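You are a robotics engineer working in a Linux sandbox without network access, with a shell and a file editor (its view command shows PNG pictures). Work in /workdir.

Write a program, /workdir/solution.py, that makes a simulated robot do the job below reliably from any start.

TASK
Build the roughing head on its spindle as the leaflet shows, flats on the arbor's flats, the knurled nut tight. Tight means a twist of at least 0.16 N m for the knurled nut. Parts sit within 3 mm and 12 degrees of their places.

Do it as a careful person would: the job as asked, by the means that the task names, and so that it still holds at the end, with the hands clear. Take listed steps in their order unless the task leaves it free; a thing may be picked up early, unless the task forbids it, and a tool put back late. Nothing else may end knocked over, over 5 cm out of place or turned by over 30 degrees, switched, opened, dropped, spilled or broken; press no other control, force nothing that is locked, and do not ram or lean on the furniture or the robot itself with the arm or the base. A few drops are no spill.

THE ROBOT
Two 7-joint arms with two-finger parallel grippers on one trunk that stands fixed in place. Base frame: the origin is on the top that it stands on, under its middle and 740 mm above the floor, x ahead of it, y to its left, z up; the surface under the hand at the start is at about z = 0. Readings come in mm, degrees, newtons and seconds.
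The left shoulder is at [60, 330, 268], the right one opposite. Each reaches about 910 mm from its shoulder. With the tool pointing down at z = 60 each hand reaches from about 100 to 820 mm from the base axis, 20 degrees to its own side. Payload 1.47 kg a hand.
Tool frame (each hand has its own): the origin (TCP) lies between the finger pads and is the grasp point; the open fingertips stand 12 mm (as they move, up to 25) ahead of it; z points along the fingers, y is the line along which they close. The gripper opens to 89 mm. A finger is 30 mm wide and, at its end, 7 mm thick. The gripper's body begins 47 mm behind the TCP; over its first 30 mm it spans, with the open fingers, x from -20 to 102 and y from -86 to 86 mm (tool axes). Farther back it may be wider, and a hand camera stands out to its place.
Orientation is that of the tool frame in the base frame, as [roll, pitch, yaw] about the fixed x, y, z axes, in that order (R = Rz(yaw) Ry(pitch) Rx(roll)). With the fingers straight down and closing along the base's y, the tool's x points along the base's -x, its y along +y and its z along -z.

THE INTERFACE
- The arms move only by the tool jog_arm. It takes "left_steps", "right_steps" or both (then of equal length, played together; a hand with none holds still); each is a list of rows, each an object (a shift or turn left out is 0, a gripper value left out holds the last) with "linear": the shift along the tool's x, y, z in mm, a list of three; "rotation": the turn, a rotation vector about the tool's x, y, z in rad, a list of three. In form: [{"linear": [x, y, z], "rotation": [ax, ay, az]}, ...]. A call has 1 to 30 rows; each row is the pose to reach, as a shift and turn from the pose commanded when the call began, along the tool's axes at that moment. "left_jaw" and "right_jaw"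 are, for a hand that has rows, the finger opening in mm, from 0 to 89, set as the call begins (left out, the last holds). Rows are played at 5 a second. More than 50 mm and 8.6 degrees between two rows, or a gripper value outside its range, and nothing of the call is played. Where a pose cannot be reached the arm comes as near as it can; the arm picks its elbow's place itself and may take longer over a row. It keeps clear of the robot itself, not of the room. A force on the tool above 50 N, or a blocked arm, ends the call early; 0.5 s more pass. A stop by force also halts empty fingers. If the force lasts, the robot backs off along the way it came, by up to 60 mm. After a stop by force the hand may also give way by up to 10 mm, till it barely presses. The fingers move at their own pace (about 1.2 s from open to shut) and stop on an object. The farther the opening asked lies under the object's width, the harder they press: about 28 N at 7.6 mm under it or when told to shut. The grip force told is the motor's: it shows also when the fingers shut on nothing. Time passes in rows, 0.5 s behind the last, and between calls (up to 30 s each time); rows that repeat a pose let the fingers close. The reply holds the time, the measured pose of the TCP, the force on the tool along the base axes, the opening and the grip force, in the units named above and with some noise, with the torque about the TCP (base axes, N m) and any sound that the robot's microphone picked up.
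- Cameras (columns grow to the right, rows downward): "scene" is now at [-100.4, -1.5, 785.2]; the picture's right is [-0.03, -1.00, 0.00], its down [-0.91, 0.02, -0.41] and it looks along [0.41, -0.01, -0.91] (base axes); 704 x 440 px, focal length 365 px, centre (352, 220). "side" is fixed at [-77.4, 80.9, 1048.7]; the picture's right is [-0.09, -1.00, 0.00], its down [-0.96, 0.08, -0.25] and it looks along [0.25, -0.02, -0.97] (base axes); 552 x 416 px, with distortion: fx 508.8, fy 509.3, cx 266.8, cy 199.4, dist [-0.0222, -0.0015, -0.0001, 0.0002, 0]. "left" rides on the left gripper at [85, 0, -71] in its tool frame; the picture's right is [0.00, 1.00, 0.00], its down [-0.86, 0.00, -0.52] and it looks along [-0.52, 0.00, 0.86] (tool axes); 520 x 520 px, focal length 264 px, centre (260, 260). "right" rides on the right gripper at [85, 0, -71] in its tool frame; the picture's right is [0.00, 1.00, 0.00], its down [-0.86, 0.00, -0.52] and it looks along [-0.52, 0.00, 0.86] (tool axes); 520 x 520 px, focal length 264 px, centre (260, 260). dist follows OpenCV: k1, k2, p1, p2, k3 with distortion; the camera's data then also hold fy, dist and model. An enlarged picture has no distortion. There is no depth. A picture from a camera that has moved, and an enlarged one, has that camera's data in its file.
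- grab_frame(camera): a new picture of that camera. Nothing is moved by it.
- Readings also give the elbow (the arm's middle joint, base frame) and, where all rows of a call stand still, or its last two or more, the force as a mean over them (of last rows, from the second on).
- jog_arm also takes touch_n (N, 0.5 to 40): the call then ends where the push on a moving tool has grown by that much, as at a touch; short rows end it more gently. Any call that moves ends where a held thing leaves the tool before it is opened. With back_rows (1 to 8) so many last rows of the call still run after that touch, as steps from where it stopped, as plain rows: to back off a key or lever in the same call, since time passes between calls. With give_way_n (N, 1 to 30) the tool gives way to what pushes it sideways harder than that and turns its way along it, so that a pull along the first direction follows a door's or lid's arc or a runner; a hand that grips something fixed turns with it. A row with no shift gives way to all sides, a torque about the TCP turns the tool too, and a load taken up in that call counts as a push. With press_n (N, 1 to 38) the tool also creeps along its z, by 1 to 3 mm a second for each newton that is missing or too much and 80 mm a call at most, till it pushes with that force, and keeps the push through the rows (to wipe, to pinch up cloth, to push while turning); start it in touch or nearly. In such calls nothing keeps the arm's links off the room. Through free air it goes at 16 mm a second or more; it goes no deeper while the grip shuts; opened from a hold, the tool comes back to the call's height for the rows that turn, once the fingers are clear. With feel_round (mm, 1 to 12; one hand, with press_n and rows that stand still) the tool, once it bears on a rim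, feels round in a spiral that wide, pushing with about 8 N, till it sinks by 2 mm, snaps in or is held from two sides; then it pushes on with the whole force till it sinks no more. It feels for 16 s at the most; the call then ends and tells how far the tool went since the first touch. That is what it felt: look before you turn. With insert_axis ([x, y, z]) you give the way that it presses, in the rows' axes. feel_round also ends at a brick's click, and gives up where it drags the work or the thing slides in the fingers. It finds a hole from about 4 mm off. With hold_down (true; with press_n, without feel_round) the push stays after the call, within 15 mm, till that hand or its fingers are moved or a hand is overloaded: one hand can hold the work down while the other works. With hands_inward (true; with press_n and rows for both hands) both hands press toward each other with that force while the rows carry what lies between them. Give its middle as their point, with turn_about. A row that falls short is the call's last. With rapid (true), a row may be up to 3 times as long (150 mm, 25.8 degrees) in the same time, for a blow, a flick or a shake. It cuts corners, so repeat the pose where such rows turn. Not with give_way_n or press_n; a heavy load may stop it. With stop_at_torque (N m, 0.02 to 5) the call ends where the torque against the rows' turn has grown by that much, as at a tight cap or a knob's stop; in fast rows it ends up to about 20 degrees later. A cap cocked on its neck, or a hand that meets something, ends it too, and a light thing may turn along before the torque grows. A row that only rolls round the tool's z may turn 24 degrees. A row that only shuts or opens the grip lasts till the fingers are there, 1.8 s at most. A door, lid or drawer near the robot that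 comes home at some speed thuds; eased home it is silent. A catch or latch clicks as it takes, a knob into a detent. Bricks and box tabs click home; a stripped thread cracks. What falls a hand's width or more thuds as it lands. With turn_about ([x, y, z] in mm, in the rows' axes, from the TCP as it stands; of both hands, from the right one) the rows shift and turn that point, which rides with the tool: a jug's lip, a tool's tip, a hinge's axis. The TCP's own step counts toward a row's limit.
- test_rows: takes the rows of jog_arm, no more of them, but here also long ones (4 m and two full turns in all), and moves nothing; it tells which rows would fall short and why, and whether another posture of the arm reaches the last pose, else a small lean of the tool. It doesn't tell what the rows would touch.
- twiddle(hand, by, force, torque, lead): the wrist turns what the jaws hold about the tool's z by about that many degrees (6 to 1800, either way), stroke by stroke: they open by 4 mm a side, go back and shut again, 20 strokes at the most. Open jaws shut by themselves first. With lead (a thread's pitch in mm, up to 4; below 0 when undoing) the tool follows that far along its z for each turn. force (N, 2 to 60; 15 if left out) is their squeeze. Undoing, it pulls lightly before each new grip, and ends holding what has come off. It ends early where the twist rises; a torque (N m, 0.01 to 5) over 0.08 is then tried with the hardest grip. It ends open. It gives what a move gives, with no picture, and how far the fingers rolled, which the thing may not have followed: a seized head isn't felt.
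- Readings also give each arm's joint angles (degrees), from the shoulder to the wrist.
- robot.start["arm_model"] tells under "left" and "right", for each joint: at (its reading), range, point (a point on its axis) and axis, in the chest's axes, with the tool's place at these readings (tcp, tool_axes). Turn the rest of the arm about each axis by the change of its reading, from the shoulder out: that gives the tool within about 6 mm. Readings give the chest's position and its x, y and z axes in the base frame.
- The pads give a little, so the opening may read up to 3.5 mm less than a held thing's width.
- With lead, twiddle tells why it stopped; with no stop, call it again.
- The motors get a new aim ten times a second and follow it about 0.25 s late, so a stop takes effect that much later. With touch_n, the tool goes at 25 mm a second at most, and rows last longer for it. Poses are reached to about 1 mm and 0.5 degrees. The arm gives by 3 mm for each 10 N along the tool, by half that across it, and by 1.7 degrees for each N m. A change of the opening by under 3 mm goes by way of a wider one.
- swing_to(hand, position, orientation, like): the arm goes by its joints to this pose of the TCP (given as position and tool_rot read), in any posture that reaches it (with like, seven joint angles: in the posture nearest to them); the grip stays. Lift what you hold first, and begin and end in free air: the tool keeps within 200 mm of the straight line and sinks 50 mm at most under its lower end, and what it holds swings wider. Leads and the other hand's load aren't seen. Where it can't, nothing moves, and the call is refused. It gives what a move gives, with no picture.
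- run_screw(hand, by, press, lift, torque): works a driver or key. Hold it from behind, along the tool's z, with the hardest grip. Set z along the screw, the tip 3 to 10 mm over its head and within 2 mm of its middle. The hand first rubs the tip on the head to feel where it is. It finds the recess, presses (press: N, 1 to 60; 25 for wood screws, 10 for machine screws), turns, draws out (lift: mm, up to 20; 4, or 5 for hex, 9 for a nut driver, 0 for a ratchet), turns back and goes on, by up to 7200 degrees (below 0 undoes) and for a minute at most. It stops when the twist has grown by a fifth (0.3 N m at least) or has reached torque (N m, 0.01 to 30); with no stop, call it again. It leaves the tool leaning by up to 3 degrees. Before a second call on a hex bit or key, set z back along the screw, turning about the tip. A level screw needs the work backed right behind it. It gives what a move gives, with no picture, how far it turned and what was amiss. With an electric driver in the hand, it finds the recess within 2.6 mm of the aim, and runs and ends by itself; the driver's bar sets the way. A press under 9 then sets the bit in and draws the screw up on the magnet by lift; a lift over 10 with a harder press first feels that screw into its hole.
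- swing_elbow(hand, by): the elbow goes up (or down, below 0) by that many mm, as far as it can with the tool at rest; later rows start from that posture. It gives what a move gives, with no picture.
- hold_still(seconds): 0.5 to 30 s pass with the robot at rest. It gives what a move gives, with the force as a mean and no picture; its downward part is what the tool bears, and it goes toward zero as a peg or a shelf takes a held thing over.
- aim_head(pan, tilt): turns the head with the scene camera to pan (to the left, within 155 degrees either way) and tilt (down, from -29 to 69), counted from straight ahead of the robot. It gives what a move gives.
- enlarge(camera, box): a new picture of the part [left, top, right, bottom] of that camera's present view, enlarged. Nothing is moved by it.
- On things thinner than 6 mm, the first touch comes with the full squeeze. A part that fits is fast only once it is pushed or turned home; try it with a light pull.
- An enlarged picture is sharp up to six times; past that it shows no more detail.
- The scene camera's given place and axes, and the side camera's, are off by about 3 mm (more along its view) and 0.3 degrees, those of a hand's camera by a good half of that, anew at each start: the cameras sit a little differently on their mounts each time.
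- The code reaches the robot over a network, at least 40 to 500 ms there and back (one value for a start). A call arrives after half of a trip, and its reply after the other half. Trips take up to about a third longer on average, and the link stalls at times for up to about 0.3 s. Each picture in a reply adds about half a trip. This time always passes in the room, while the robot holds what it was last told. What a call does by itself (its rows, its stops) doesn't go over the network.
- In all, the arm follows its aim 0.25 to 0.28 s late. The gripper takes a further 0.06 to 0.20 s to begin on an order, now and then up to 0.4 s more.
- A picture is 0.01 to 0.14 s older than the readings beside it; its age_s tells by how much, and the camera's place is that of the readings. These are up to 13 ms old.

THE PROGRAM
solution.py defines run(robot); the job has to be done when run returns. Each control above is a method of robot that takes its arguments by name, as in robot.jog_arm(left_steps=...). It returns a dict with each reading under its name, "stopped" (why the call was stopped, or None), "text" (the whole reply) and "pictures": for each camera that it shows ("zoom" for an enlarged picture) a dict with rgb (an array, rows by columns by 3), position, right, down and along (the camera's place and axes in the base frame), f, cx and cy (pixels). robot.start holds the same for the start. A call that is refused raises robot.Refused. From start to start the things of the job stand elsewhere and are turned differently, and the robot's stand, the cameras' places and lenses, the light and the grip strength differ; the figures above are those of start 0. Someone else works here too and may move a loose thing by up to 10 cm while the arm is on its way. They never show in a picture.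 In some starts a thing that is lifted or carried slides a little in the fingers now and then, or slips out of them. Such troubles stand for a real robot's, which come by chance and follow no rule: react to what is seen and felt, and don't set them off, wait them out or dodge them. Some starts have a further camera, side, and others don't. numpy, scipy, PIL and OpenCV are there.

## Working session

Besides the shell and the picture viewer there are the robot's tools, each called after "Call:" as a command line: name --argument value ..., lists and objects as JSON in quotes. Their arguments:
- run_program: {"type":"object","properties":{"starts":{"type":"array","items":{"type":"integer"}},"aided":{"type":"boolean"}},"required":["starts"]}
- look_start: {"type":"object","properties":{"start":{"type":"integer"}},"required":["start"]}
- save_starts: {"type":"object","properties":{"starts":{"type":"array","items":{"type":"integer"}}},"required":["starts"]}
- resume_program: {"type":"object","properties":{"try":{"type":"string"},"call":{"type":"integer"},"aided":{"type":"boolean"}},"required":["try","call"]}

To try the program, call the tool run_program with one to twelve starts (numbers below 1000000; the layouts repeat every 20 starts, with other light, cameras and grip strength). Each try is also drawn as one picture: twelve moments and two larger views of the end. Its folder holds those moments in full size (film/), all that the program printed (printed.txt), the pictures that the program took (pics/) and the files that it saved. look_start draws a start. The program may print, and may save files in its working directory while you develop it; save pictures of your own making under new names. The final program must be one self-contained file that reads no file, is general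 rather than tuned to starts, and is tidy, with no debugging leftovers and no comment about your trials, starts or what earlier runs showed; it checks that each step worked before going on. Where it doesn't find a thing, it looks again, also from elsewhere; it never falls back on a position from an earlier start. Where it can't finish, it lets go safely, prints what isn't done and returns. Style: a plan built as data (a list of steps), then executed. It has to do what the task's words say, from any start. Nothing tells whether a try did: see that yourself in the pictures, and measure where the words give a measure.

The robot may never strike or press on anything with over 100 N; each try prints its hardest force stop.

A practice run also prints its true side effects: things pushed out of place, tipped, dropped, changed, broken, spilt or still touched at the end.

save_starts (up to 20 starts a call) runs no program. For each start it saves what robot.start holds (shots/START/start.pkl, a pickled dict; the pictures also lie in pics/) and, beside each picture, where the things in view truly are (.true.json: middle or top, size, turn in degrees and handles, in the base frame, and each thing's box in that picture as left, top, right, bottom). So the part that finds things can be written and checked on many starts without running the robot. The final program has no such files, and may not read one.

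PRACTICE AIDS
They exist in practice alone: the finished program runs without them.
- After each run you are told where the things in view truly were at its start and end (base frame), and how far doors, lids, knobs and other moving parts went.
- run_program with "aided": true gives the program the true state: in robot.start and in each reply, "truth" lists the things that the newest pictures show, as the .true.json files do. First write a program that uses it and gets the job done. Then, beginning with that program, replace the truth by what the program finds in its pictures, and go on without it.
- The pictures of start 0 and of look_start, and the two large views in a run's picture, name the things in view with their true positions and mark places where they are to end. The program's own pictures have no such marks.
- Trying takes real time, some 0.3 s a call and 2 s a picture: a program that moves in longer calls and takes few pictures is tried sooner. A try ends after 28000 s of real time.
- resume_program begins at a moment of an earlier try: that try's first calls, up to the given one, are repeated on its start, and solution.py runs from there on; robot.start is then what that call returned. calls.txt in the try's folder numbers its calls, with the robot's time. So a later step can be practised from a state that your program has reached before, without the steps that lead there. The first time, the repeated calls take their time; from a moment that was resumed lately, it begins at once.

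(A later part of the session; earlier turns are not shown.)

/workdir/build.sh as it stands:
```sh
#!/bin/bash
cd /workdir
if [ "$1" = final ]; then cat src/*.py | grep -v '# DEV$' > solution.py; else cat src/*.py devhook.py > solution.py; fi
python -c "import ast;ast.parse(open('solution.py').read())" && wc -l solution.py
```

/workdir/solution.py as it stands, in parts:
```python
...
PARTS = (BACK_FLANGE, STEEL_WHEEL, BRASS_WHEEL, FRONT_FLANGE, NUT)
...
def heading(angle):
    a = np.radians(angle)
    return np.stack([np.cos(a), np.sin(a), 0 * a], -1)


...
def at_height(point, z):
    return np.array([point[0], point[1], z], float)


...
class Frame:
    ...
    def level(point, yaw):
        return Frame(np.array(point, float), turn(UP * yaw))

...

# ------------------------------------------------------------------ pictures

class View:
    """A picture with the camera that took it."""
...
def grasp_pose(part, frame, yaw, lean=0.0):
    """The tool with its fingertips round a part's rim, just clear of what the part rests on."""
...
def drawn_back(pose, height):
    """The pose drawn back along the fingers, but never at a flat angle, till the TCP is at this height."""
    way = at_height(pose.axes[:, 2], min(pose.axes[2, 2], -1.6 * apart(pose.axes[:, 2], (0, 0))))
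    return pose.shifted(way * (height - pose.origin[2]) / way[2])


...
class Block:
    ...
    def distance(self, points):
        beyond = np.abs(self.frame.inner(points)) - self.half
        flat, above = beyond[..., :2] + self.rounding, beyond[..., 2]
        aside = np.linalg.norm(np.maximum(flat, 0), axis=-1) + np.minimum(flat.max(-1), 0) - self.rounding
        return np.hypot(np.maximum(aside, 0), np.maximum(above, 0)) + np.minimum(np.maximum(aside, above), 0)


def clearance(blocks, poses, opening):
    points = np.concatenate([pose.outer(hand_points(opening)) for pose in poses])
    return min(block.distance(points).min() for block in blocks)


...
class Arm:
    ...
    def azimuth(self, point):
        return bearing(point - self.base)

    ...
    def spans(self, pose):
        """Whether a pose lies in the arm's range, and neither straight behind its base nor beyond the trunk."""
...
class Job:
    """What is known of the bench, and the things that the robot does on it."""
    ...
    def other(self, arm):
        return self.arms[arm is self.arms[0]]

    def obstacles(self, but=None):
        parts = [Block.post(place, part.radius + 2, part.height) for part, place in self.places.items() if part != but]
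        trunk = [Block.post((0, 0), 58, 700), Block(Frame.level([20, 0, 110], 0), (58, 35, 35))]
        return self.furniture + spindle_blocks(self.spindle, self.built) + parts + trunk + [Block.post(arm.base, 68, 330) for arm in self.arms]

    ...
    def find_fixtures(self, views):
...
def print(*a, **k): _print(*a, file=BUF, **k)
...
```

Call:
run_program --starts '[200,201,202,203,204,205,206,207,208,209,210,211]'

```text
start 200: the program ran to its end; ended at 509 s after 180 calls; force stops 0; side effects: none; picture: runs/028_start200/film.png
truly, at the start (base frame, mm): back flange middle [139.0, 224.0, 6.0], turned -109.0 degrees; steel wire wheel middle [299.0, 47.0, 7.0], turned -162.0 degrees; brass wire wheel middle [275.0, 293.0, 7.0], turned -64.0 degrees; front flange middle [51.0, -160.0, 6.0], turned 101.0 degrees; knurled nut middle [166.0, -123.0, 8.0], turned 132.0 degrees; leaflet middle [497.0, 119.0, 133.0], turned -91.0 degrees; parts bin middle [500.0, -350.0, 35.0], turned -87.0 degrees
truly, at the end (base frame, mm): back flange middle [190.0, 100.0, 76.0], turned -87.0 degrees; steel wire wheel middle [190.0, 101.0, 88.0], turned -89.0 degrees; brass wire wheel middle [190.0, 100.0, 101.0], turned -91.0 degrees; front flange middle [190.0, 99.0, 113.0], turned 89.0 degrees; knurled nut middle [190.0, 100.0, 127.0], turned -150.0 degrees
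The roughing head is built and its nut is tight. cpu 47

start 201: the program ran to its end; ended at 466 s after 211 calls; force stops 0; side effects: none; picture: runs/028_start201/film.png
truly, at the start (base frame, mm): back flange middle [88.0, -201.0, 6.0], turned 109.0 degrees; steel wire wheel middle [336.0, -212.0, 7.0], turned -30.0 degrees; brass wire wheel middle [179.0, 22.0, 7.0], turned -161.0 degrees; front flange middle [237.0, -293.0, 6.0], turned -162.0 degrees; knurled nut middle [144.0, -125.0, 8.0], turned -66.0 degrees; leaflet middle [522.0, -48.0, 133.0], turned -88.0 degrees; parts bin middle [550.0, -600.0, 35.0], turned -87.0 degrees
truly, at the end (base frame, mm): back flange middle [240.0, -149.0, 76.0], turned 89.0 degrees; steel wire wheel middle [240.0, -150.0, 88.0], turned -91.0 degrees; brass wire wheel middle [240.0, -149.0, 101.0], turned -90.0 degrees; front flange middle [240.0, -149.0, 113.0], turned -90.0 degrees; knurled nut middle [240.0, -150.0, 127.0], turned -95.0 degrees
Setback: the part slipped out of the fingers
TUMBLED#13 back  m0.55 [ 147. -155.   17.] tilt 22 None 
Setback: the part slipped out of the fingers
The roughing head is built and its nut is tight. cpu 61

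start 202: the program ran to its end; ended at 434 s after 149 calls; force stops 0; side effects: none; picture: runs/028_start202/film.png
truly, at the start (base frame, mm): back flange middle [373.0, -53.0, 6.0], turned -94.0 degrees; steel wire wheel middle [342.0, -282.0, 7.0], turned -32.0 degrees; brass wire wheel middle [164.0, -134.0, 7.0], turned 104.0 degrees; front flange middle [283.0, -492.0, 6.0], turned -8.0 degrees; knurled nut middle [386.0, -464.0, 8.0], turned -155.0 degrees; leaflet middle [570.0, -42.0, 133.0], turned -86.0 degrees; parts bin middle [600.0, -600.0, 35.0], turned -87.0 degrees
truly, at the end (base frame, mm): back flange middle [290.0, -149.0, 76.0], turned -94.0 degrees; steel wire wheel middle [290.0, -149.0, 88.0], turned -91.0 degrees; brass wire wheel middle [290.0, -150.0, 101.0], turned 89.0 degrees; front flange middle [290.0, -151.0, 113.0], turned 89.0 degrees; knurled nut middle [290.0, -150.0, 127.0], turned -21.0 degrees
The roughing head is built and its nut is tight. cpu 41

start 203: the program ran to its end; ended at 425 s after 185 calls; force stops 0; side effects: none; picture: runs/028_start203/film.png
truly, at the start (base frame, mm): back flange middle [177.0, -43.0, 6.0], turned 96.0 degrees; steel wire wheel middle [183.0, -317.0, 7.0], turned 165.0 degrees; brass wire wheel middle [306.0, -275.0, 7.0], turned 12.0 degrees; front flange middle [222.0, -194.0, 6.0], turned -11.0 degrees; knurled nut middle [421.0, -320.0, 8.0], turned -33.0 degrees; leaflet middle [531.0, 5.0, 133.0], turned -106.0 degrees; parts bin middle [600.0, -550.0, 35.0], turned -87.0 degrees
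truly, at the end (base frame, mm): back flange middle [290.0, -100.0, 76.0], turned 87.0 degrees; steel wire wheel middle [290.0, -100.0, 88.0], turned -91.0 degrees; brass wire wheel middle [290.0, -100.0, 101.0], turned 89.0 degrees; front flange middle [290.0, -101.0, 113.0], turned 91.0 degrees; knurled nut middle [290.0, -100.0, 127.0], turned 81.0 degrees
Setback: the part slipped out of the fingers
The roughing head is built and its nut is tight. cpu 47

start 204: the program ran to its end; ended at 544 s after 233 calls; force stops 0; side effects: none; picture: runs/028_start204/film.png
truly, at the start (base frame, mm): back flange middle [149.0, -177.0, 6.0], turned -2.0 degrees; steel wire wheel middle [53.0, -113.0, 7.0], turned -15.0 degrees; brass wire wheel middle [320.0, 131.0, 7.0], turned -160.0 degrees; front flange middle [363.0, -278.0, 6.0], turned 69.0 degrees; knurled nut middle [230.0, -375.0, 8.0], turned -95.0 degrees; leaflet middle [550.0, -117.0, 133.0], turned -90.0 degrees; parts bin middle [550.0, -550.0, 35.0], turned -87.0 degrees
truly, at the end (base frame, mm): back flange middle [240.0, -100.0, 76.0], turned 91.0 degrees; steel wire wheel middle [240.0, -100.0, 88.0], turned -90.0 degrees; brass wire wheel middle [240.0, -100.0, 101.0], turned -90.0 degrees; front flange middle [240.0, -100.0, 113.0], turned 89.0 degrees; knurled nut middle [240.0, -100.0, 127.0], turned 18.0 degrees
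Setback: the part slipped out of the fingers
Setback: the part slipped out of the fingers
The roughing head is built and its nut is tight. cpu 58

start 205: the program ran to its end; ended at 425 s after 157 calls; force stops 0; side effects: none; picture: runs/028_start205/film.png
truly, at the start (base frame, mm): back flange middle [407.0, -42.0, 6.0], turned 157.0 degrees; steel wire wheel middle [190.0, 14.0, 7.0], turned 25.0 degrees; brass wire wheel middle [231.0, 161.0, 7.0], turned 44.0 degrees; front flange middle [185.0, -159.0, 6.0], turned -76.0 degrees; knurled nut middle [258.0, -324.0, 8.0], turned -42.0 degrees; leaflet middle [587.0, -104.0, 133.0], turned -85.0 degrees
truly, at the end (base frame, mm): back flange middle [290.0, -99.0, 76.0], turned 90.0 degrees; steel wire wheel middle [290.0, -100.0, 88.0], turned 91.0 degrees; brass wire wheel middle [290.0, -100.0, 101.0], turned 90.0 degrees; front flange middle [290.0, -99.0, 113.0], turned -92.0 degrees; knurled nut middle [290.0, -100.0, 127.0], turned 72.0 degrees
The roughing head is built and its nut is tight. cpu 47

start 206: the program ran to its end; ended at 699 s after 349 calls; force stops 0; side effects: none; picture: runs/028_start206/film.png
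truly, at the start (base frame, mm): back flange middle [374.0, 162.0, 6.0], turned -33.0 degrees; steel wire wheel middle [289.0, 21.0, 7.0], turned -82.0 degrees; brass wire wheel middle [172.0, 251.0, 7.0], turned 56.0 degrees; front flange middle [264.0, 310.0, 6.0], turned -142.0 degrees; knurled nut middle [376.0, -15.0, 8.0], turned 1.0 degrees; leaflet middle [556.0, 184.0, 133.0], turned -88.0 degrees
truly, at the end (base frame, mm): back flange middle [290.0, 200.0, 76.0], turned 90.0 degrees; steel wire wheel middle [290.0, 200.0, 88.0], turned -91.0 degrees; brass wire wheel middle [290.0, 200.0, 101.0], turned 89.0 degrees; front flange middle [290.0, 200.0, 113.0], turned 91.0 degrees; knurled nut middle [290.0, 200.0, 127.0], turned 153.0 degrees
Setback: the part slipped out of the fingers
Setback: the fingers didn't get down round the back flange
Setback: the part slipped out of the fingers
Setback: the part slipped out of the fingers
Setback: the part slipped out of the fingers
Setback: the part slipped out of the fingers
Setback: the part slipped out of the fingers
Setback: the part slipped out of the fingers
TUMBLED#67 knurl m0.53 [320. -51.   8.] tilt 180 None 
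Setback: the part slipped out of the fingers
TUMBLED#72 knurl m0.55 [347. -30.   9.] tilt 180 None 
Setback: the part slipped out of the fingers
The roughing head is built and its nut is tight. cpu 133

start 207: the program ran to its end; ended at 386 s after 155 calls; force stops 0; side effects: none; picture: runs/028_start207/film.png
truly, at the start (base frame, mm): back flange middle [368.0, -148.0, 6.0], turned -80.0 degrees; steel wire wheel middle [175.0, -212.0, 7.0], turned -146.0 degrees; brass wire wheel middle [377.0, 12.0, 7.0], turned 29.0 degrees; front flange middle [296.0, -245.0, 6.0], turned 79.0 degrees; knurled nut middle [402.0, -264.0, 8.0], turned 151.0 degrees; leaflet middle [551.0, -32.0, 133.0], turned -92.0 degrees; parts bin middle [600.0, -550.0, 35.0], turned -87.0 degrees
truly, at the end (base frame, mm): back flange middle [290.0, -100.0, 76.0], turned -90.0 degrees; steel wire wheel middle [290.0, -100.0, 88.0], turned -89.0 degrees; brass wire wheel middle [290.0, -100.0, 101.0], turned 90.0 degrees; front flange middle [290.0, -100.0, 113.0], turned 87.0 degrees; knurled nut middle [290.0, -100.0, 127.0], turned -178.0 degrees
The roughing head is built and its nut is tight. cpu 42

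start 208: the program ran to its end; ended at 441 s after 172 calls; force stops 0; side effects: none; picture: runs/028_start208/film.png
truly, at the start (base frame, mm): back flange middle [196.0, 118.0, 6.0], turned -27.0 degrees; steel wire wheel middle [140.0, -239.0, 7.0], turned 101.0 degrees; brass wire wheel middle [377.0, -235.0, 7.0], turned -122.0 degrees; front flange middle [132.0, -130.0, 6.0], turned 172.0 degrees; knurled nut middle [210.0, -13.0, 8.0], turned 45.0 degrees; leaflet middle [590.0, -85.0, 133.0], turned -94.0 degrees
truly, at the end (base frame, mm): back flange middle [290.0, -99.0, 76.0], turned -92.0 degrees; steel wire wheel middle [290.0, -99.0, 88.0], turned 89.0 degrees; brass wire wheel middle [290.0, -100.0, 101.0], turned -90.0 degrees; front flange middle [290.0, -100.0, 113.0], turned 89.0 degrees; knurled nut middle [290.0, -100.0, 127.0], turned 48.0 degrees
The roughing head is built and its nut is tight. cpu 50

start 209: the program ran to its end; ended at 425 s after 166 calls; force stops 0; side effects: none; picture: runs/028_start209/film.png
truly, at the start (base frame, mm): back flange middle [246.0, 129.0, 6.0], turned -106.0 degrees; steel wire wheel middle [318.0, -13.0, 7.0], turned 31.0 degrees; brass wire wheel middle [136.0, 2.0, 7.0], turned -6.0 degrees; front flange middle [95.0, -173.0, 6.0], turned 160.0 degrees; knurled nut middle [287.0, -449.0, 8.0], turned 35.0 degrees; leaflet middle [536.0, 38.0, 133.0], turned -87.0 degrees
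truly, at the end (base frame, mm): back flange middle [240.0, -100.0, 76.0], turned -93.0 degrees; steel wire wheel middle [240.0, -99.0, 88.0], turned 91.0 degrees; brass wire wheel middle [240.0, -100.0, 101.0], turned 91.0 degrees; front flange middle [240.0, -99.0, 113.0], turned 89.0 degrees; knurled nut middle [240.0, -100.0, 127.0], turned -170.0 degrees
Setback: the part slipped out of the fingers
The roughing head is built and its nut is tight. cpu 46

start 210: the program ran to its end; ended at 641 s after 375 calls; force stops 0; side effects: pressed on tool bench with the arm or base; picture: runs/028_start210/film.png
truly, at the start (base frame, mm): back flange middle [464.0, 79.0, 6.0], turned -167.0 degrees; steel wire wheel middle [297.0, 312.0, 7.0], turned 107.0 degrees; brass wire wheel middle [528.0, 208.0, 7.0], turned 65.0 degrees; front flange middle [217.0, -94.0, 6.0], turned -180.0 degrees; knurled nut middle [95.0, 193.0, 8.0], turned -107.0 degrees; leaflet middle [575.0, -53.0, 133.0], turned -136.0 degrees
truly, at the end (base frame, mm): back flange middle [346.0, 148.0, 76.0], turned -135.0 degrees; steel wire wheel middle [346.0, 149.0, 88.0], turned 44.0 degrees; brass wire wheel middle [347.0, 149.0, 101.0], turned 41.0 degrees; front flange middle [346.0, 148.0, 113.0], turned -136.0 degrees; knurled nut middle [274.0, 28.0, 14.0], turned -117.0 degrees
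Setback: the fingers didn't get hold of the steel wire wheel
Setback: the front flange doesn't show in the fingers
Setback: the part slipped out of the fingers
TUMBLED#46 knurl m0.50 [85. 97.  7.] tilt 179 None 
TUMBLED#50 knurl m0.37 [274.  31.  14.] tilt 90 None 
Setback: the part slipped out of the fingers
TUMBLED#57 knurl m0.54 [260. -68.   8.] tilt 173 None 
Setback: the right hand didn't get to its place: stopped in row 10 (right hand): the arm was blocked (forearm 
Setback: the right hand didn't get to its place: stopped in row 5 (right hand): the arm was blocked (forearm o
TUMBLED#61 knurl m0.25 [278.  26.  15.] tilt 90 None NONE
Setback: the right hand didn't get to its place: stopped in row 4 (right hand): the arm was blocked (forearm o
Setback: the right hand didn't get to its place: stopped in row 4 (right hand): the arm was blocked (forearm o
Setback: the right hand didn't get to its place: stopped in row 4 (right hand): the arm was blocked (forearm o
Setback: the right hand didn't get to its place: stopped in row 6 (right hand): the arm was blocked (forearm o
Not done: start the knurled nut; tighten the knurled nut; take the hands clear cpu 136

start 211: the program ran to its end; ended at 402 s after 170 calls; force stops 0; side effects: none; picture: runs/028_start211/film.png
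truly, at the start (base frame, mm): back flange middle [105.0, 124.0, 6.0], turned -49.0 degrees; steel wire wheel middle [171.0, -34.0, 7.0], turned -138.0 degrees; brass wire wheel middle [370.0, -50.0, 7.0], turned 113.0 degrees; front flange middle [151.0, -200.0, 6.0], turned 72.0 degrees; knurled nut middle [253.0, -367.0, 8.0], turned 150.0 degrees; leaflet middle [556.0, -27.0, 133.0], turned -91.0 degrees
truly, at the end (base frame, mm): back flange middle [290.0, -100.0, 76.0], turned -94.0 degrees; steel wire wheel middle [290.0, -99.0, 88.0], turned -90.0 degrees; brass wire wheel middle [290.0, -100.0, 101.0], turned 89.0 degrees; front flange middle [290.0, -100.0, 113.0], turned 90.0 degrees; knurled nut middle [290.0, -100.0, 127.0], turned -87.0 degrees
The roughing head is built and its nut is tight. cpu 47
```

```bash
cd /workdir; n=$(grep -n "put_on knurled" runs/028_start210/trace.txt | head -1 | cut -d: -f1); tail -n +$n runs/028_start210/trace.txt | grep -v "SIGHT.*back\|FIT#" | sed 's/ F\[.*\] T-\?[0-9.]* / /; s/\(x[lr]-\?[0-9]*\/[0-9]* \)\{6,\}/xxxxxx /' | cut -c1-230 | head -110
```

```text
tail: invalid number of lines: ‘+’
```

View /workdir/runs/028_start210/film.png

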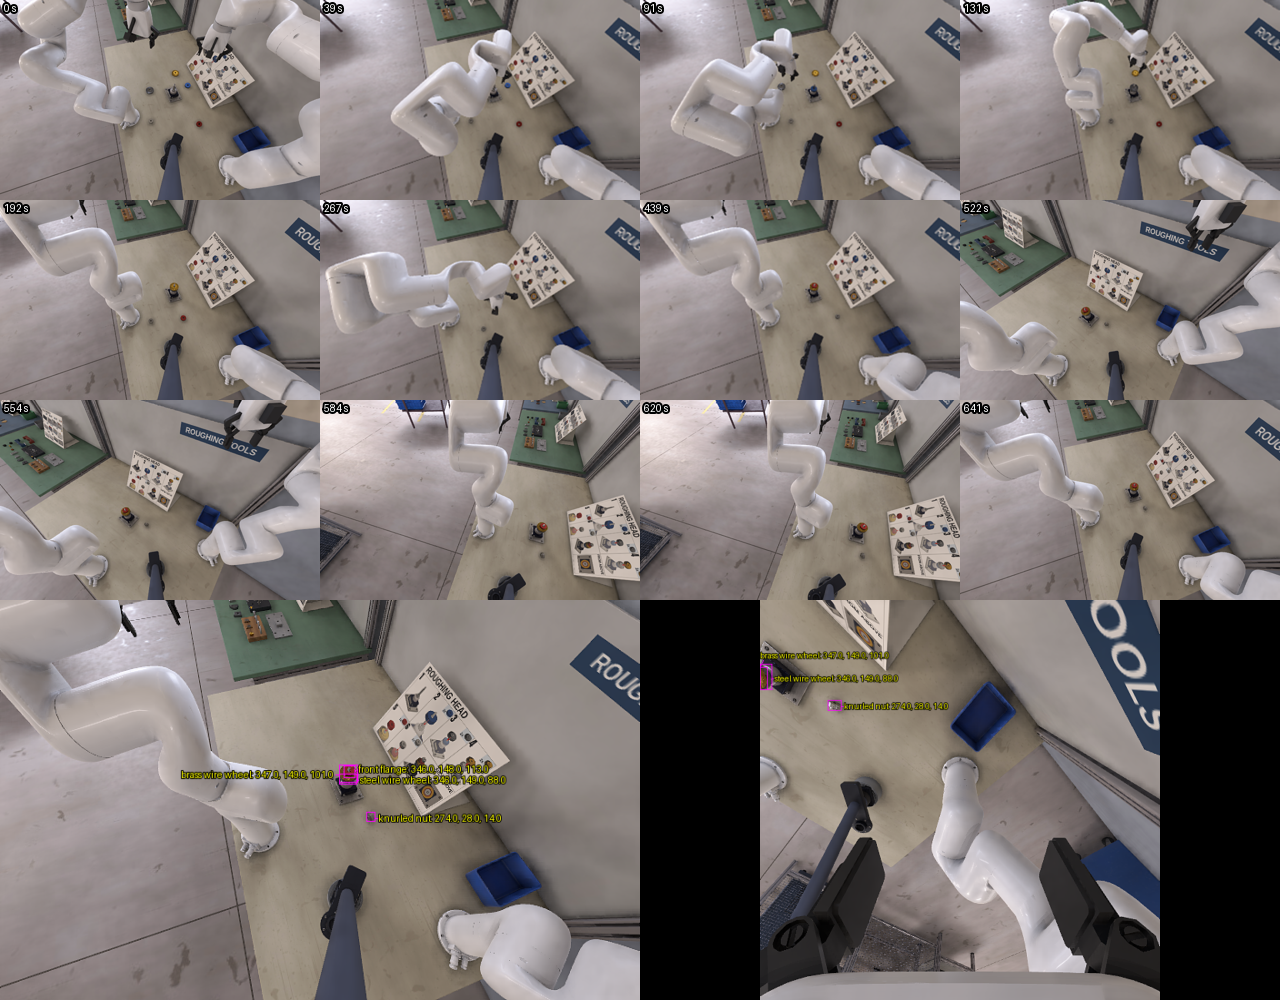

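```bash
cd /workdir && n=$(grep -n "grip knurled" runs/028_start210/trace.txt | head -1 | cut -d: -f1); tail -n +$n runs/028_start210/trace.txt | grep -v "SIGHT.*back\|FIT#" | sed 's/ F\[[^]]*\] T-\?[0-9.]* / /; s/\(x[lr]-\?[0-9]*\/[0-9]* \)\{6,\}/xxxxxx /; s/JOINTS \[[^]]*\]//' | cut -c1-200 | head -92; head -8 runs/028_start210/trace.txt | cut -c1-150
```

```text
> grip knurled nut  
  232.8 l n7 touch=7 [96.3 188.4 31.2] tw19 e[0.1 -1.1 1.1] J21/-25/55 o49.7
  233.6 l n1 [95.4 189.8 29.7] tw19 e[-0.8 0.3 -0.4] J21/-25/55 o49.7
  235.4 l n3 jaw=18 [95.5 189.6 29.8] tw19 e[0.1 -0.2 0.1] J21/-24/56 o29.9
  236.9 l n5 [136. 123.6 186.2] tw13 e[-0.7 -1.7 1.2] J17/-33/43 o29.9
> set_down
  243.0 l n4 [226.6 21.7 184.5] tw-0 e[-1.3 2.9 -0.5] J8/2/53 o29.9
  244.4 l n4 [198.3 73.3 55.8] tw-0 e[0.8 -1.9 1. ] J9/8/51 o29.9
  247.4 l n11 touch=4 [192.4 86.9 29.7] tw0 e[0.8 0.9 0.9] J10/11/50 o29.9 STOP 11: TOUCH
  249.7 l n3 jaw=46 [192.9 85.8 29.7] tw0 e[0.5 -1.1 0. ] J10/11/50 o46.1
  251.3 l n5 [230.6 17.4 186.2] tw0 e[1.7 -1. 1.2] J10/4/52 o46.1
   grasp left yaw -61 lean 0 [190.84  90.94  16.  ] tilt 0
  255.4 l n5 jaw=50 [191.3 92.1 183.5] tw-0 e[0.5 1.2 -1.5] J22/-46/35 o49.9
   SIGHT#40 knurl 1.72 [191.  95.]
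  256.8 l n3 [190.1 94.4 78.2] tw-0 e[-0.7 -0.5 0.1] J21/-30/45 o49.9
> grip knurled nut  
  259.7 l n7 touch=7 [190.6 90.3 28.6] tw0 e[0.9 0.4 0.5] J15/-15/54 o49.9
  261.3 l n3 jaw=18 [190.6 90.3 28.7] tw0 e[0. 0. 0.1] J15/-15/54 o29.5
  262.7 l n4 [188.2 91.4 185.4] tw1 e[-1. 0.3 0.4] J23/-47/35 o17.9
  263.5 l n16 [188.2 91.4 185.3] tw1 e[-156.9 -57.8 -3.2] J23/-47/34 o17.9 STOP 1: the held thing left the tool
Setback: the part slipped out of the fingers
  265.7 l n3 jaw=89 [188.2 91.4 185. ] tw1 e[0. 0. -0.3] J23/-47/34 o88.7
   SIGHT#42 knurl 0.92 [ 82. 101.]
   grasp left yaw 55 lean 0 [ 82.2 101.4  16. ] tilt 0
  271.5 l n18 jaw=50 [81.3 100.6 184.8] tw140 e[-0.9 -0.8 -0.2] J16/-84/49 o49.7
   SIGHT#43 knurl 1.94 [86. 99.]
  273.6 l n3 [86.3 99.8 77. ] tw139 e[0.1 0.4 -1.1] J47/-42/45 o49.7
  275.3 l n3 [88.2 100. 185.4] tw139 e[1.6 0.8 0.4] J46/-58/32 o49.7
   SIGHT#45 knurl 1.92 [86. 97.]
  276.6 l n2 [137. 66.2 184.8] tw129 e[-0.7 0.1 -0.7] J37/-44/33 o49.7
TUMBLED#46 knurl m0.50 [85. 97.  7.] tilt 179 None 
  290.5 l n17 [277.1 641.3 481.5] tw-0 e[-1.1 0. 1.5] J30/-30/-53 o49.7
  293.4 l swing n0 [278.8 641.2 480.1] tw0 o49.7
   grasp right yaw 37 lean 20 [84.84 96.78 -1.29] tilt 179
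  298.2 r n16 jaw=50 [134.4 136.9 186.1] tw-44 e[-1.7 2. 1.1] J26/24/55 o50.4
  299.6 r n3 [104.3 109.4 77.5] tw-47 e[-0.6 -2.2 -0.7] J28/28/53 o50.4
> grip knurled nut  
  302.4 r n7 touch=7 [91.8 101.3 27.6] tw-49 e[1.5 0.5 -0.6] J32/33/49 o50.4
  303.4 r n1 [90.5 101.2 28.5] tw-49 e[0.2 0.4 0.3] J32/33/49 o50.4
  305.9 r n3 jaw=18 [89.4 101.5 28.9] tw-50 e[-1.1 0.3 0.4] J32/33/49 o29.5
  307.5 r n4 [133.7 136. 185.7] tw-45 e[-1.9 -0.1 0.7] J26/24/56 o29.5
> set_down
  313.4 r n17 [169.3 86.8 183.7] tw-102 e[1.9 -0.3 -1.3] J62/37/48  o29.5
  314.7 r n4 [244.4 49.4 47.8] tw-90 e[0.1 0.5 0.2] J56/47/41  o29.5
  317.6 r n11 touch=4 [257. 41.4 23.9] tw-89 e[-1.3 -0.6 2.3] J55/49/39  o29.5 STOP 11: TOUCH
  319.2 r n3 jaw=46 [256.7 41.5 24. ] tw-89 e[-0.3 0.1 0.1] J55/50/39  o45.7
  320.9 r n5 [165.7 84.3 184.8] tw-102 e[-1.1 -2.4 -0.2] J62/37/49  o45.7
  326.5 r n15 [259.4 -327.3 579.8] tw-0 e[-0.8 2.7 -0.2] J63/-35/-21 o45.7
   grasp left yaw -54 lean 0 [278.57  29.26  16.  ] tilt 0
  331.1 l n19 jaw=50 [278. 29.5 183.4] tw-0 e[-0.6 0.2 -1.6] J-28/-56/67 o49.7
   SIGHT#47 knurl 1.16 [285.  31.]
  332.4 l n3 [285.4 30.4 79.9] tw-1 e[0.8 -0.9 1.8] J-35/-55/86 o49.7
  333.9 l n3 [283.3 29.8 185.4] tw-1 e[-2.4 -0.6 0.4] J-29/-56/67 o49.7
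   SIGHT#49 knurl 1.09 [283.  31.]
  336.4 l n8 [284.6 30.7 185.3] tw-51 e[1.3 0.9 -0.1] J-23/-45/66 o49.7
  340.4 l n16 [283.8 30.6 184. ] tw49 e[0.5 0.8 -1.4] J-34/-65/67 o49.7
TUMBLED#50 knurl m0.37 [274.  31.  14.] tilt 90 None 
   grasp left yaw -24 lean 38 [280.81  27.23  14.29] tilt 90
  348.6 l n7 jaw=50 [374.6 -15.1 186.4] tw23 e[-1.7 -0.3 1.4] J-96/-54/109 o49.7
  350.0 l n3 [314.3 13.3 79.7] tw27 e[-1.6 1.3 0.4] J-82/-56/109 o49.7
> grip knurled nut  
  352.9 l n8 touch=7 [290. 23.6 28.4] tw29 e[2.7 -1.1 -0.9] J-79/-59/112 o49.7
  353.7 l n1 [288.1 24.9 29.6] tw29 e[0.8 0.2 0.3] J-78/-58/112 o49.7
  355.4 l n3 jaw=18 [288. 24.7 29.5] tw29 e[-0.1 -0.2 -0.1] J-78/-58/112 o27.5
  357.0 l n5 [376.6 -15.6 184.3] tw23 e[-0.1 -0.5 -0.7] J-97/-54/110 o27.5
> set_down
xl-0/40   364.8 l n16 [255.4 -70.2 184.6] tw105 e[-0.7 0.5 -0.4] J-60/-16/137 o27.5
  366.2 l n4 [317. -18. 53.9] tw94 e[-1.6 -0.3 0. ] J-68/-27/136 o27.5
  369.0 l n11 touch=4 [332.7 -8. 28.9] tw91 e[2.1 -0.5 1. ] J-72/-31/137 o27.5
  370.6 l n3 jaw=46 [332.7 -7.9 27.8] tw91 e[0. 0.1 -1.1] J-72/-31/137 o46.3
  372.2 l n5 [254.8 -70. 185.5] tw104 e[-3. 1.4 0.5] J-59/-16/136 o46.2
   grasp left yaw -50 lean 0 [342.13  -0.47  16.  ] tilt 0
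  380.1 l n16 jaw=50 [344.4 -2.1 184.5] tw0 e[2.3 -1.6 -0.5] J-44/24/99 o50.0
   SIGHT#51 knurl 1.83 [342.   4.]
  381.5 l n3 [341.3 4.2 78.2] tw0 e[-0.8 0.7 0.1] J-23/24/73 o50.6
> grip knurled nut  
  384.6 l n7 touch=7 [340.9 -2.3 27.7] tw0 e[1.7 -1.4 -0.4] J-11/30/59 o50.0
  385.4 l n1 [338.2 -0.6 28.6] tw0 e[-1. 0.3 0.5] J-11/29/59 o50.2
  387.2 l n3 jaw=18 [338.4 -0.5 28.5] tw0 e[0.2 0.1 -0.1] J-12/30/60 o27.5
  388.6 l n4 [336.9 -1.4 184.8] tw0 e[-1.6 -1.7 -0.2] J-47/22/103 o18.3 heard: thud
  389.6 l n14 [338.2 0.1 184.5] tw1 e[-6.9 -147.5 -3.8] J-48/22/103 o18.3 STOP 2: the held thing left the tool
Setback: the part slipped out of the fingers
  391.7 l n3 jaw=89 [336.8 -0.2 184.5] tw1 e[-1.4 -0.3 0. ] J-48/22/103 o88.7
   SIGHT#53 knurl 0.87 [257. -64.]
  396.5 l n19 [279.1 640.4 480.1] tw-0 e[0.9 -0.9 0.1] J-124/50/131 o88.7
  400.0 l swing n0 [277.8 641.4 480.4] tw-0 o88.7
   grasp left yaw -63 lean 0 [256.8 -64.2  16. ] tilt 0
  408.7 l n22 jaw=50 [258.9 -64.8 183.8] tw0 e[2.1 -0.6 -1.2] J-34/-54/78 o49.9
   SIGHT#54 knurl 1.88 [263. -68.]
  410.0 l n3 [264.5 -67.8 79.7] tw-1 e[1.7 0.4 1.6] J-40/-51/96 o49.9
  411.7 l n3 [262.5 -68.5 183.7] tw-1 e[-2.1 -0.9 -1.3] J-33/-48/80 o49.9
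   SIGHT#56 knurl 1.93 [263. -64.]
  5.8 l n1 [322.7 331.6 400.2] tw180 e[0. -0.4 0.2] J69/-55/-32 F[0 0 -1] T0.02 o89.0
  6.7 l n2 [321.8 331.4 470.8] tw180 e[-0.9 -0.6 0.8] J70/-47/-30 F[0 -1 0] T0.00 o89.0
  7.7 r n2 [461.5 25.2 400.9] tw139 e[-0.6 -1.4 0.9] J34/15/8 F[0 1 0] T0.03 o88.9
  9.5 r n6 [301.7 -115. 469.7] tw138 e[2.1 2.6 -0.3] J32/-23/6 F[1 0 0] T-0.01 o88.9
  13.2 l swing n0 [278.4 641.8 479.6] tw0 F[0 0 0] T-0.01 o89.0
  16.7 r swing n0 [260.5 -330.3 579.9] tw0 F[0 0 0] T-0.01 o88.9
   SIGHT#0 back  3.46 [460.  78.] steel 1.80 [294. 310.] brass 2.73 [524. 206.] front 2.11 [208. -94.]
   SIGHT#1 knurl 1.15 [ 92. 190.]
```

```bash
cd /workdir && n=$(grep -n "SIGHT#56" runs/028_start210/trace.txt | head -1 | cut -d: -f1); tail -n +$n runs/028_start210/trace.txt | grep -v "SIGHT.*back\|FIT#" | sed 's/ F\[[^]]*\] T-\?[0-9.]* / /; s/\(x[lr]-\?[0-9]*\/[0-9]* \)\{6,\}/xxxxxx /' | cut -c1-260 | head -48
```

```text
   SIGHT#56 knurl 1.93 [263. -64.]
  414.2 l n8 [263. -67.6 184.1] tw-51 e[0.5 0.9 0.4] J-30/-37/82 o49.9
  418.2 l n16 [263.3 -68.7 184.5] tw49 e[0.8 -0.2 0.8] J-34/-54/78 o49.9
TUMBLED#57 knurl m0.54 [260. -68.   8.] tilt 173 None 
  438.5 l n19 [277.4 638.7 480. ] tw0 e[-0.8 -2.6 0. ] J-58/-12/3 o49.9
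   grasp right yaw 73 lean 20 [259.51 -67.38   0.55] tilt 173
  442.0 r n14 jaw=50 [280.3 -11.7 182. ] tw17 e[1.5 -4.7 -3. ] J89/3/-31 o49.6
  443.1 r n3 [268.3 -43.6 79.3] tw19 e[1. 0.5 0.8] J92/8/-35 o49.6
> grip knurled nut  
  445.9 r n7 touch=7 [260.7 -61.1 27.6] tw19 e[-1.2 0.4 -0.9] J90/13/-33 o49.6
  446.7 r n1 [261.6 -60.2 28.9] tw20 e[-0.3 1.3 0.4] J89/13/-33 o49.6
  447.5 r n1 [262.5 -62.1 27.5] tw20 e[0.6 -0.6 -1. ] J89/13/-33 o49.6
  448.3 r n1 [261.9 -61.2 28.7] tw19 e[-0. 0.3 0.2] J89/13/-33 o49.6
  450.1 r n3 jaw=18 [262.1 -61.3 28.8] tw20 e[0.2 -0.1 0.1] J89/13/-33 o29.1
  451.4 r n4 [277.7 -7.3 185.3] tw17 e[-1.7 0.5 0.3] J89/3/-31 o29.1
> set_down
xr-119/67   459.8 r n21 [171.6 85.2 184.9] tw-101 e[1.9 0.4 -0.1] J90/25/11 JOINTS [90.8, 25.0, 11.8, 107.9, -50.8, 101.4, 146.0] o29.1
  461.1 r n4 [246.6 48.1 47.7] tw-90 e[0.6 1.2 -1. ] J84/35/7 JOINTS [84.2, 35.4, 7.1, 117.1, -58.6, 83.8, 156.9] o29.1
  464.0 r n10 touch=4 [258.1 39.1 23.8] tw-88 e[-1.9 -0.8 1.1] J83/38/6 JOINTS [83.4, 38.1, 6.1, 117.8, -60.4, 81.2, 159.1] o29.1 STOP 10: TOUCH
  465.6 r n3 jaw=46 [258.1 39.1 23.7] tw-88 e[0. 0. -0.1] J83/38/6 JOINTS [83.4, 38.1, 6.1, 117.7, -60.4, 81.2, 159.1] o45.6
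  467.2 r n5 [168.5 83. 186.3] tw-102 e[0.7 -0.8 1.3] J90/24/12 JOINTS [90.4, 24.4, 12.5, 108.1, -50.1, 101.4, 146.0] o45.6
  474.7 r n15 [215. -130.2 387. ] tw-49 e[-45.2 199.8 -193. ] J87/-56/-1 o45.6 STOP 10: the arm was blocked (forearm on something outside) the right forearm leant on something, up to 91 N hardest press of base, trunk or arm so far: 90 N stops so far: 1
Setback: the right hand didn't get to its place: stopped in row 10 (right hand): the arm was blocked (forearm on something outside); the commanded pose is now the measured one
  480.5 r n7 [237. -213.9 473. ] tw-28 e[-23.2 116.1 -107. ] J82/-56/-9 o45.6 STOP 5: the arm was blocked (forearm on something outside) the right forearm leant on something, up to 70 N hardest press of base, trunk or arm so far: 90 N stops so far: 2
Setback: the right hand didn't get to its place: stopped in row 5 (right hand): the arm was blocked (forearm on something outside); the commanded pose is now the measured one
  485.5 r n4 [260.1 -328.9 579.4] tw-0 e[-0.1 1.1 -0.6] J82/-40/-24 o45.6 hardest press of base, trunk or arm so far: 90 N stops so far: 2
   grasp left yaw -84 lean 0 [278.1   29.21  16.  ] tilt 0
  490.7 l n22 jaw=50 [278.8 28.4 184.4] tw-30 e[0.7 -0.8 -0.6] J-7/-28/56 o49.9 hardest press of base, trunk or arm so far: 90 N stops so far: 2
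   SIGHT#58 knurl 0.83 [282.  25.]
  492.9 l n3 [281.8 26.5 76.2] tw-30 e[-0.3 1.3 -1.9] J-25/-10/81 o49.9 hardest press of base, trunk or arm so far: 90 N stops so far: 2
  494.5 l n3 [281.1 28. 186.3] tw-30 e[-0.3 1.4 1.3] J-6/-28/55 o49.9 hardest press of base, trunk or arm so far: 90 N stops so far: 2
   SIGHT#60 knurl 0.89 [282.  25.]
  497.1 l n8 [281.6 26.8 186.8] tw-80 e[0.5 -1.2 0.5] J3/-23/47 o49.9 hardest press of base, trunk or arm so far: 90 N stops so far: 2
  501.1 l n16 [280.6 28.1 186.3] tw20 e[-0.5 0.1 0. ] J-15/-36/62 o49.9 hardest press of base, trunk or arm so far: 90 N stops so far: 2
TUMBLED#61 knurl m0.25 [278.  26.  15.] tilt 90 None NONE
> search 
  516.9 l n18 [278.8 641.5 480. ] tw-0 e[0.6 0.2 0. ] J-50/-11/-3 o49.9 hardest press of base, trunk or arm so far: 90 N stops so far: 2
   SIGHT#62 knurl 0.31 [262.  22.]
  526.1 l n7 jaw=89 [419.2 461.6 359.9] tw-0 e[1.9 1.6 -0.1] J-36/-28/12 o88.5 hardest press of base, trunk or arm so far: 90 N stops so far: 2
  528.5 l n8 jaw=89 [403.2 165.8 357.1] tw1 e[-1.4 -3.6 -2.9] J-14/-34/29 o88.5 hardest press of base, trunk or arm so far: 90 N stops so far: 2
  530.8 l n7 jaw=89 [219.7 -13.2 360.2] tw-0 e[-1.1 1.2 0.2] J7/-41/39 o88.5 hardest press of base, trunk or arm so far: 90 N stops so far: 2
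  535.9 l n21 [278.9 644.3 477.4] tw-0 e[0.7 3. -2.6] J-37/-11/-14 o88.5 hardest press of base, trunk or arm so far: 90 N stops so far: 2
  537.2 r n8 jaw=89 [291.3 -295.6 531.3] tw-0 e[-113.3 -126.2 171.3] J86/-45/-26 o88.4 STOP 4: the arm was blocked (forearm on something outside) the right forearm leant on something, up to 20 N hardest press of base, trunk or arm so far: 90 N stops so far: 3
Setback: the right hand didn't get to its place: stopped in row 4 (right hand): the arm was blocked (forearm on something outside); the commanded pose is now the measured one
  538.2 r n2 [260.1 -329.8 579.5] tw0 e[-0.1 0.2 -0.5] J81/-40/-24 o88.4 the right forearm leant on something, up to 9 N hardest press of base, trunk or arm so far: 90 N stops so far: 3
  542.1 l n15 jaw=46 [347.6 147.1 185.3] tw-0 e[2. -1.3 0.3] J3/-25/27 o46.1 hardest press of base, trunk or arm so far: 90 N stops so far: 3
   HEIGHT#63 knurled nut None [130.5    0.1    0.04]
  544.5 l n8 jaw=46 [342.7 149.8 183.8] tw-50 e[-2.9 1.4 -1.2] J13/-24/18 o46.1 hardest press of base, trunk or arm so far: 90 N stops so far: 3
```

```bash
cd /workdir && ./build.sh final >/dev/null && cat > t15.py <<'E'
import json,glob,pickle,numpy as np,sys
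from itertools import product
import solution as S
from solution import *
class R: pass
rng=np.random.default_rng(0)
def options(job,part,place,arm):
    frame=Frame.level(place,0); blocks=job.obstacles(but=part); n=0
    for lean,twist in product((0,8,14,20,26,32,38),range(-140,141,20)):
        pose=grasp_pose(part,frame,arm.azimuth(place)+twist,lean)
        if arm.spans(pose) and clearance(blocks,[pose,drawn_back(pose,100),drawn_back(pose,185)],2*part.radius+20)>0: return True
    return False
for s in map(int,sys.argv[1:]):
    r=R(); r.start=pickle.load(open(f'shots/{s}/start.pkl','rb')); job=Job(r)
    job.find_fixtures([View(r.start['pictures'][n]) for n in ('scene','left','right')])
    th={}
    for f in glob.glob(f'shots/{s}/pics/*.true.json'):
        t=json.load(open(f)); t=t['things'] if isinstance(t,dict) else t
        for x in t: th[x['name']]=x
    job.places={p:at_height(th[p.name]['centre'],p.height) for p in PARTS if p.name in th}
    d=[job.furniture[1].distance(a.base) for a in job.arms]; far=job.arms[int(np.argmax(d))]; near=job.other(far)
    print(s,'wall',np.round(d))
    if min(d)>420: continue
    for p,pl in job.places.items():
        res=[]
        for _ in range(40):
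            q=pl+rng.uniform(30,100)*heading(rng.uniform(0,360))
            if min(b.distance(q) for b in job.obstacles(but=p))<p.radius+3: continue
            res.append((options(job,p,q,far),options(job,p,q,near)))
        res=np.array(res); print('   ',p.name,pl[:2],options(job,p,pl,far),'n',len(res),'only near',(~res[:,0]&res[:,1]).sum(),'none',(~res[:,0]&~res[:,1]).sum())
E
python t15.py 0 1 4 9 10 14 15 16; grep -B6 -A2 "doesn't show in the fingers" runs/028_start210/trace.txt | cut -c1-200;  grep -B8 -A2 "didn't get down" runs/028_start206/trace.txt | cut -c1-200
```

```text
0 wall [523. 523.]
1 wall [547. 547.]
4 wall [577. 577.]
9 wall [559. 559.]
10 wall [726. 302.]
    back flange [464.  79.] True n 22 only near 1 none 0
    steel wire wheel [297. 312.] True n 39 only near 0 none 0
    brass wire wheel [528. 208.] True n 38 only near 0 none 0
    front flange [217. -94.] True n 40 only near 0 none 0
    knurled nut [ 95. 193.] True n 37 only near 0 none 3
14 wall [662. 156.]
    back flange [185. 131.] True n 26 only near 1 none 0
    steel wire wheel [338. 191.] True n 29 only near 0 none 0
    brass wire wheel [201. -42.] True n 27 only near 0 none 0
    front flange [  66. -160.] True n 39 only near 12 none 0
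    knurled nut [164.  35.] True n 20 only near 0 none 0
15 wall [299. 723.]
    back flange [361. -22.] True n 22 only near 1 none 0
    steel wire wheel [448. -76.] True n 17 only near 0 none 0
    brass wire wheel [ 250. -203.] True n 27 only near 0 none 0
    front flange [ 246. -321.] True n 38 only near 0 none 0
    knurled nut [ 382. -341.] True n 40 only near 0 none 0
16 wall [155. 660.]
    back flange [ 179. -107.] True n 38 only near 0 none 0
    steel wire wheel [ 408. -423.] True n 40 only near 0 none 0
    brass wire wheel [ 193. -254.] True n 36 only near 0 none 0
    front flange [ 514. -240.] True n 40 only near 0 none 0
    knurled nut [ 367. -282.] True n 35 only near 0 none 0
> grip front flange  
  176.3 l n7 touch=7 [217.2 -93.5 25.7] tw-1 e[1. 0.4 0.1] J18/27/49 F[1 0 0] T0.06 o55.9
  178.1 l n3 jaw=24 [217.2 -93.5 25.8] tw-1 e[0. 0. 0.1] J18/27/49 F[0 0 -1] T0.00 o36.1
  179.6 l n4 [217.7 -91.7 184.4] tw-1 e[0.8 1.9 -0.6] J-10/-4/78 F[0 0 0] T-0.01 o36.1
  181.8 l n8 [344.8 149.3 186.1] tw6 e[-1.3 -0.1 0.5] J-11/-30/40 F[0 0 1] T-0.01 o24.0 heard: thud
   FIT#26 front flange None met 0.27 0.28 sup 0.50  [342.88 142.32 167.71] yaw 153.1 tilt [ 0.97 -0.67]
Setback: the front flange doesn't show in the fingers
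  184.6 l n3 jaw=89 [344.7 148.6 186.1] tw6 e[-0.1 -0.7 0. ] J-11/-30/40 F[-1 0 0] T-0.02 o88.9
   SIGHT#27 front 0.00 [281.  59.]
   grasp left yaw -1 lean 0 [369.4 211.5  11. ] tilt 0
  63.1 l n2 jaw=64 [369.5 213.3 185.4] tw20 e[0.1 1.8 0.4] J-50/-54/60 F[1 0 -1] T-0.03 o64.1
   SIGHT#8 back  2.15 [369. 214.] steel 0.01 [241. 168.] brass 0.00 [283. 294.] front 1.93 [269. 308.]
   SIGHT#9 knurl 0.21 [239. 116.]
  64.7 l n3 [368.1 210.7 77.6] tw20 e[-1.3 -2.8 2.8] J-56/-50/80 F[0 0 0] T0.01 o64.1
   FIT#10 back flange [378.86 201.75  12.19] yaw 150.9 tilt [-0.4   0.58] met 0.96 1.00 sup 1.32  
> grip back flange  
  68.1 l n7 touch=7 [377.8 203.8 31. ] tw21 e[-0.4 2.1 6.2] J-65/-47/94 F[0 0 1] T0.04 o64.1 STOP 7: TOUCH
Setback: the fingers didn't get down round the back flange
  69.6 l n3 jaw=76.1 [377.7 204.3 30.2] tw21 e[-0.1 0.5 -0.8] J-65/-47/94 F[-1 0 0] T-0.01 o75.6
  71.0 l n4 [378.4 205.6 186. ] tw21 e[1.8 1.6 1. ] J-51/-53/61 F[0 0 0] T0.01 o75.6
```

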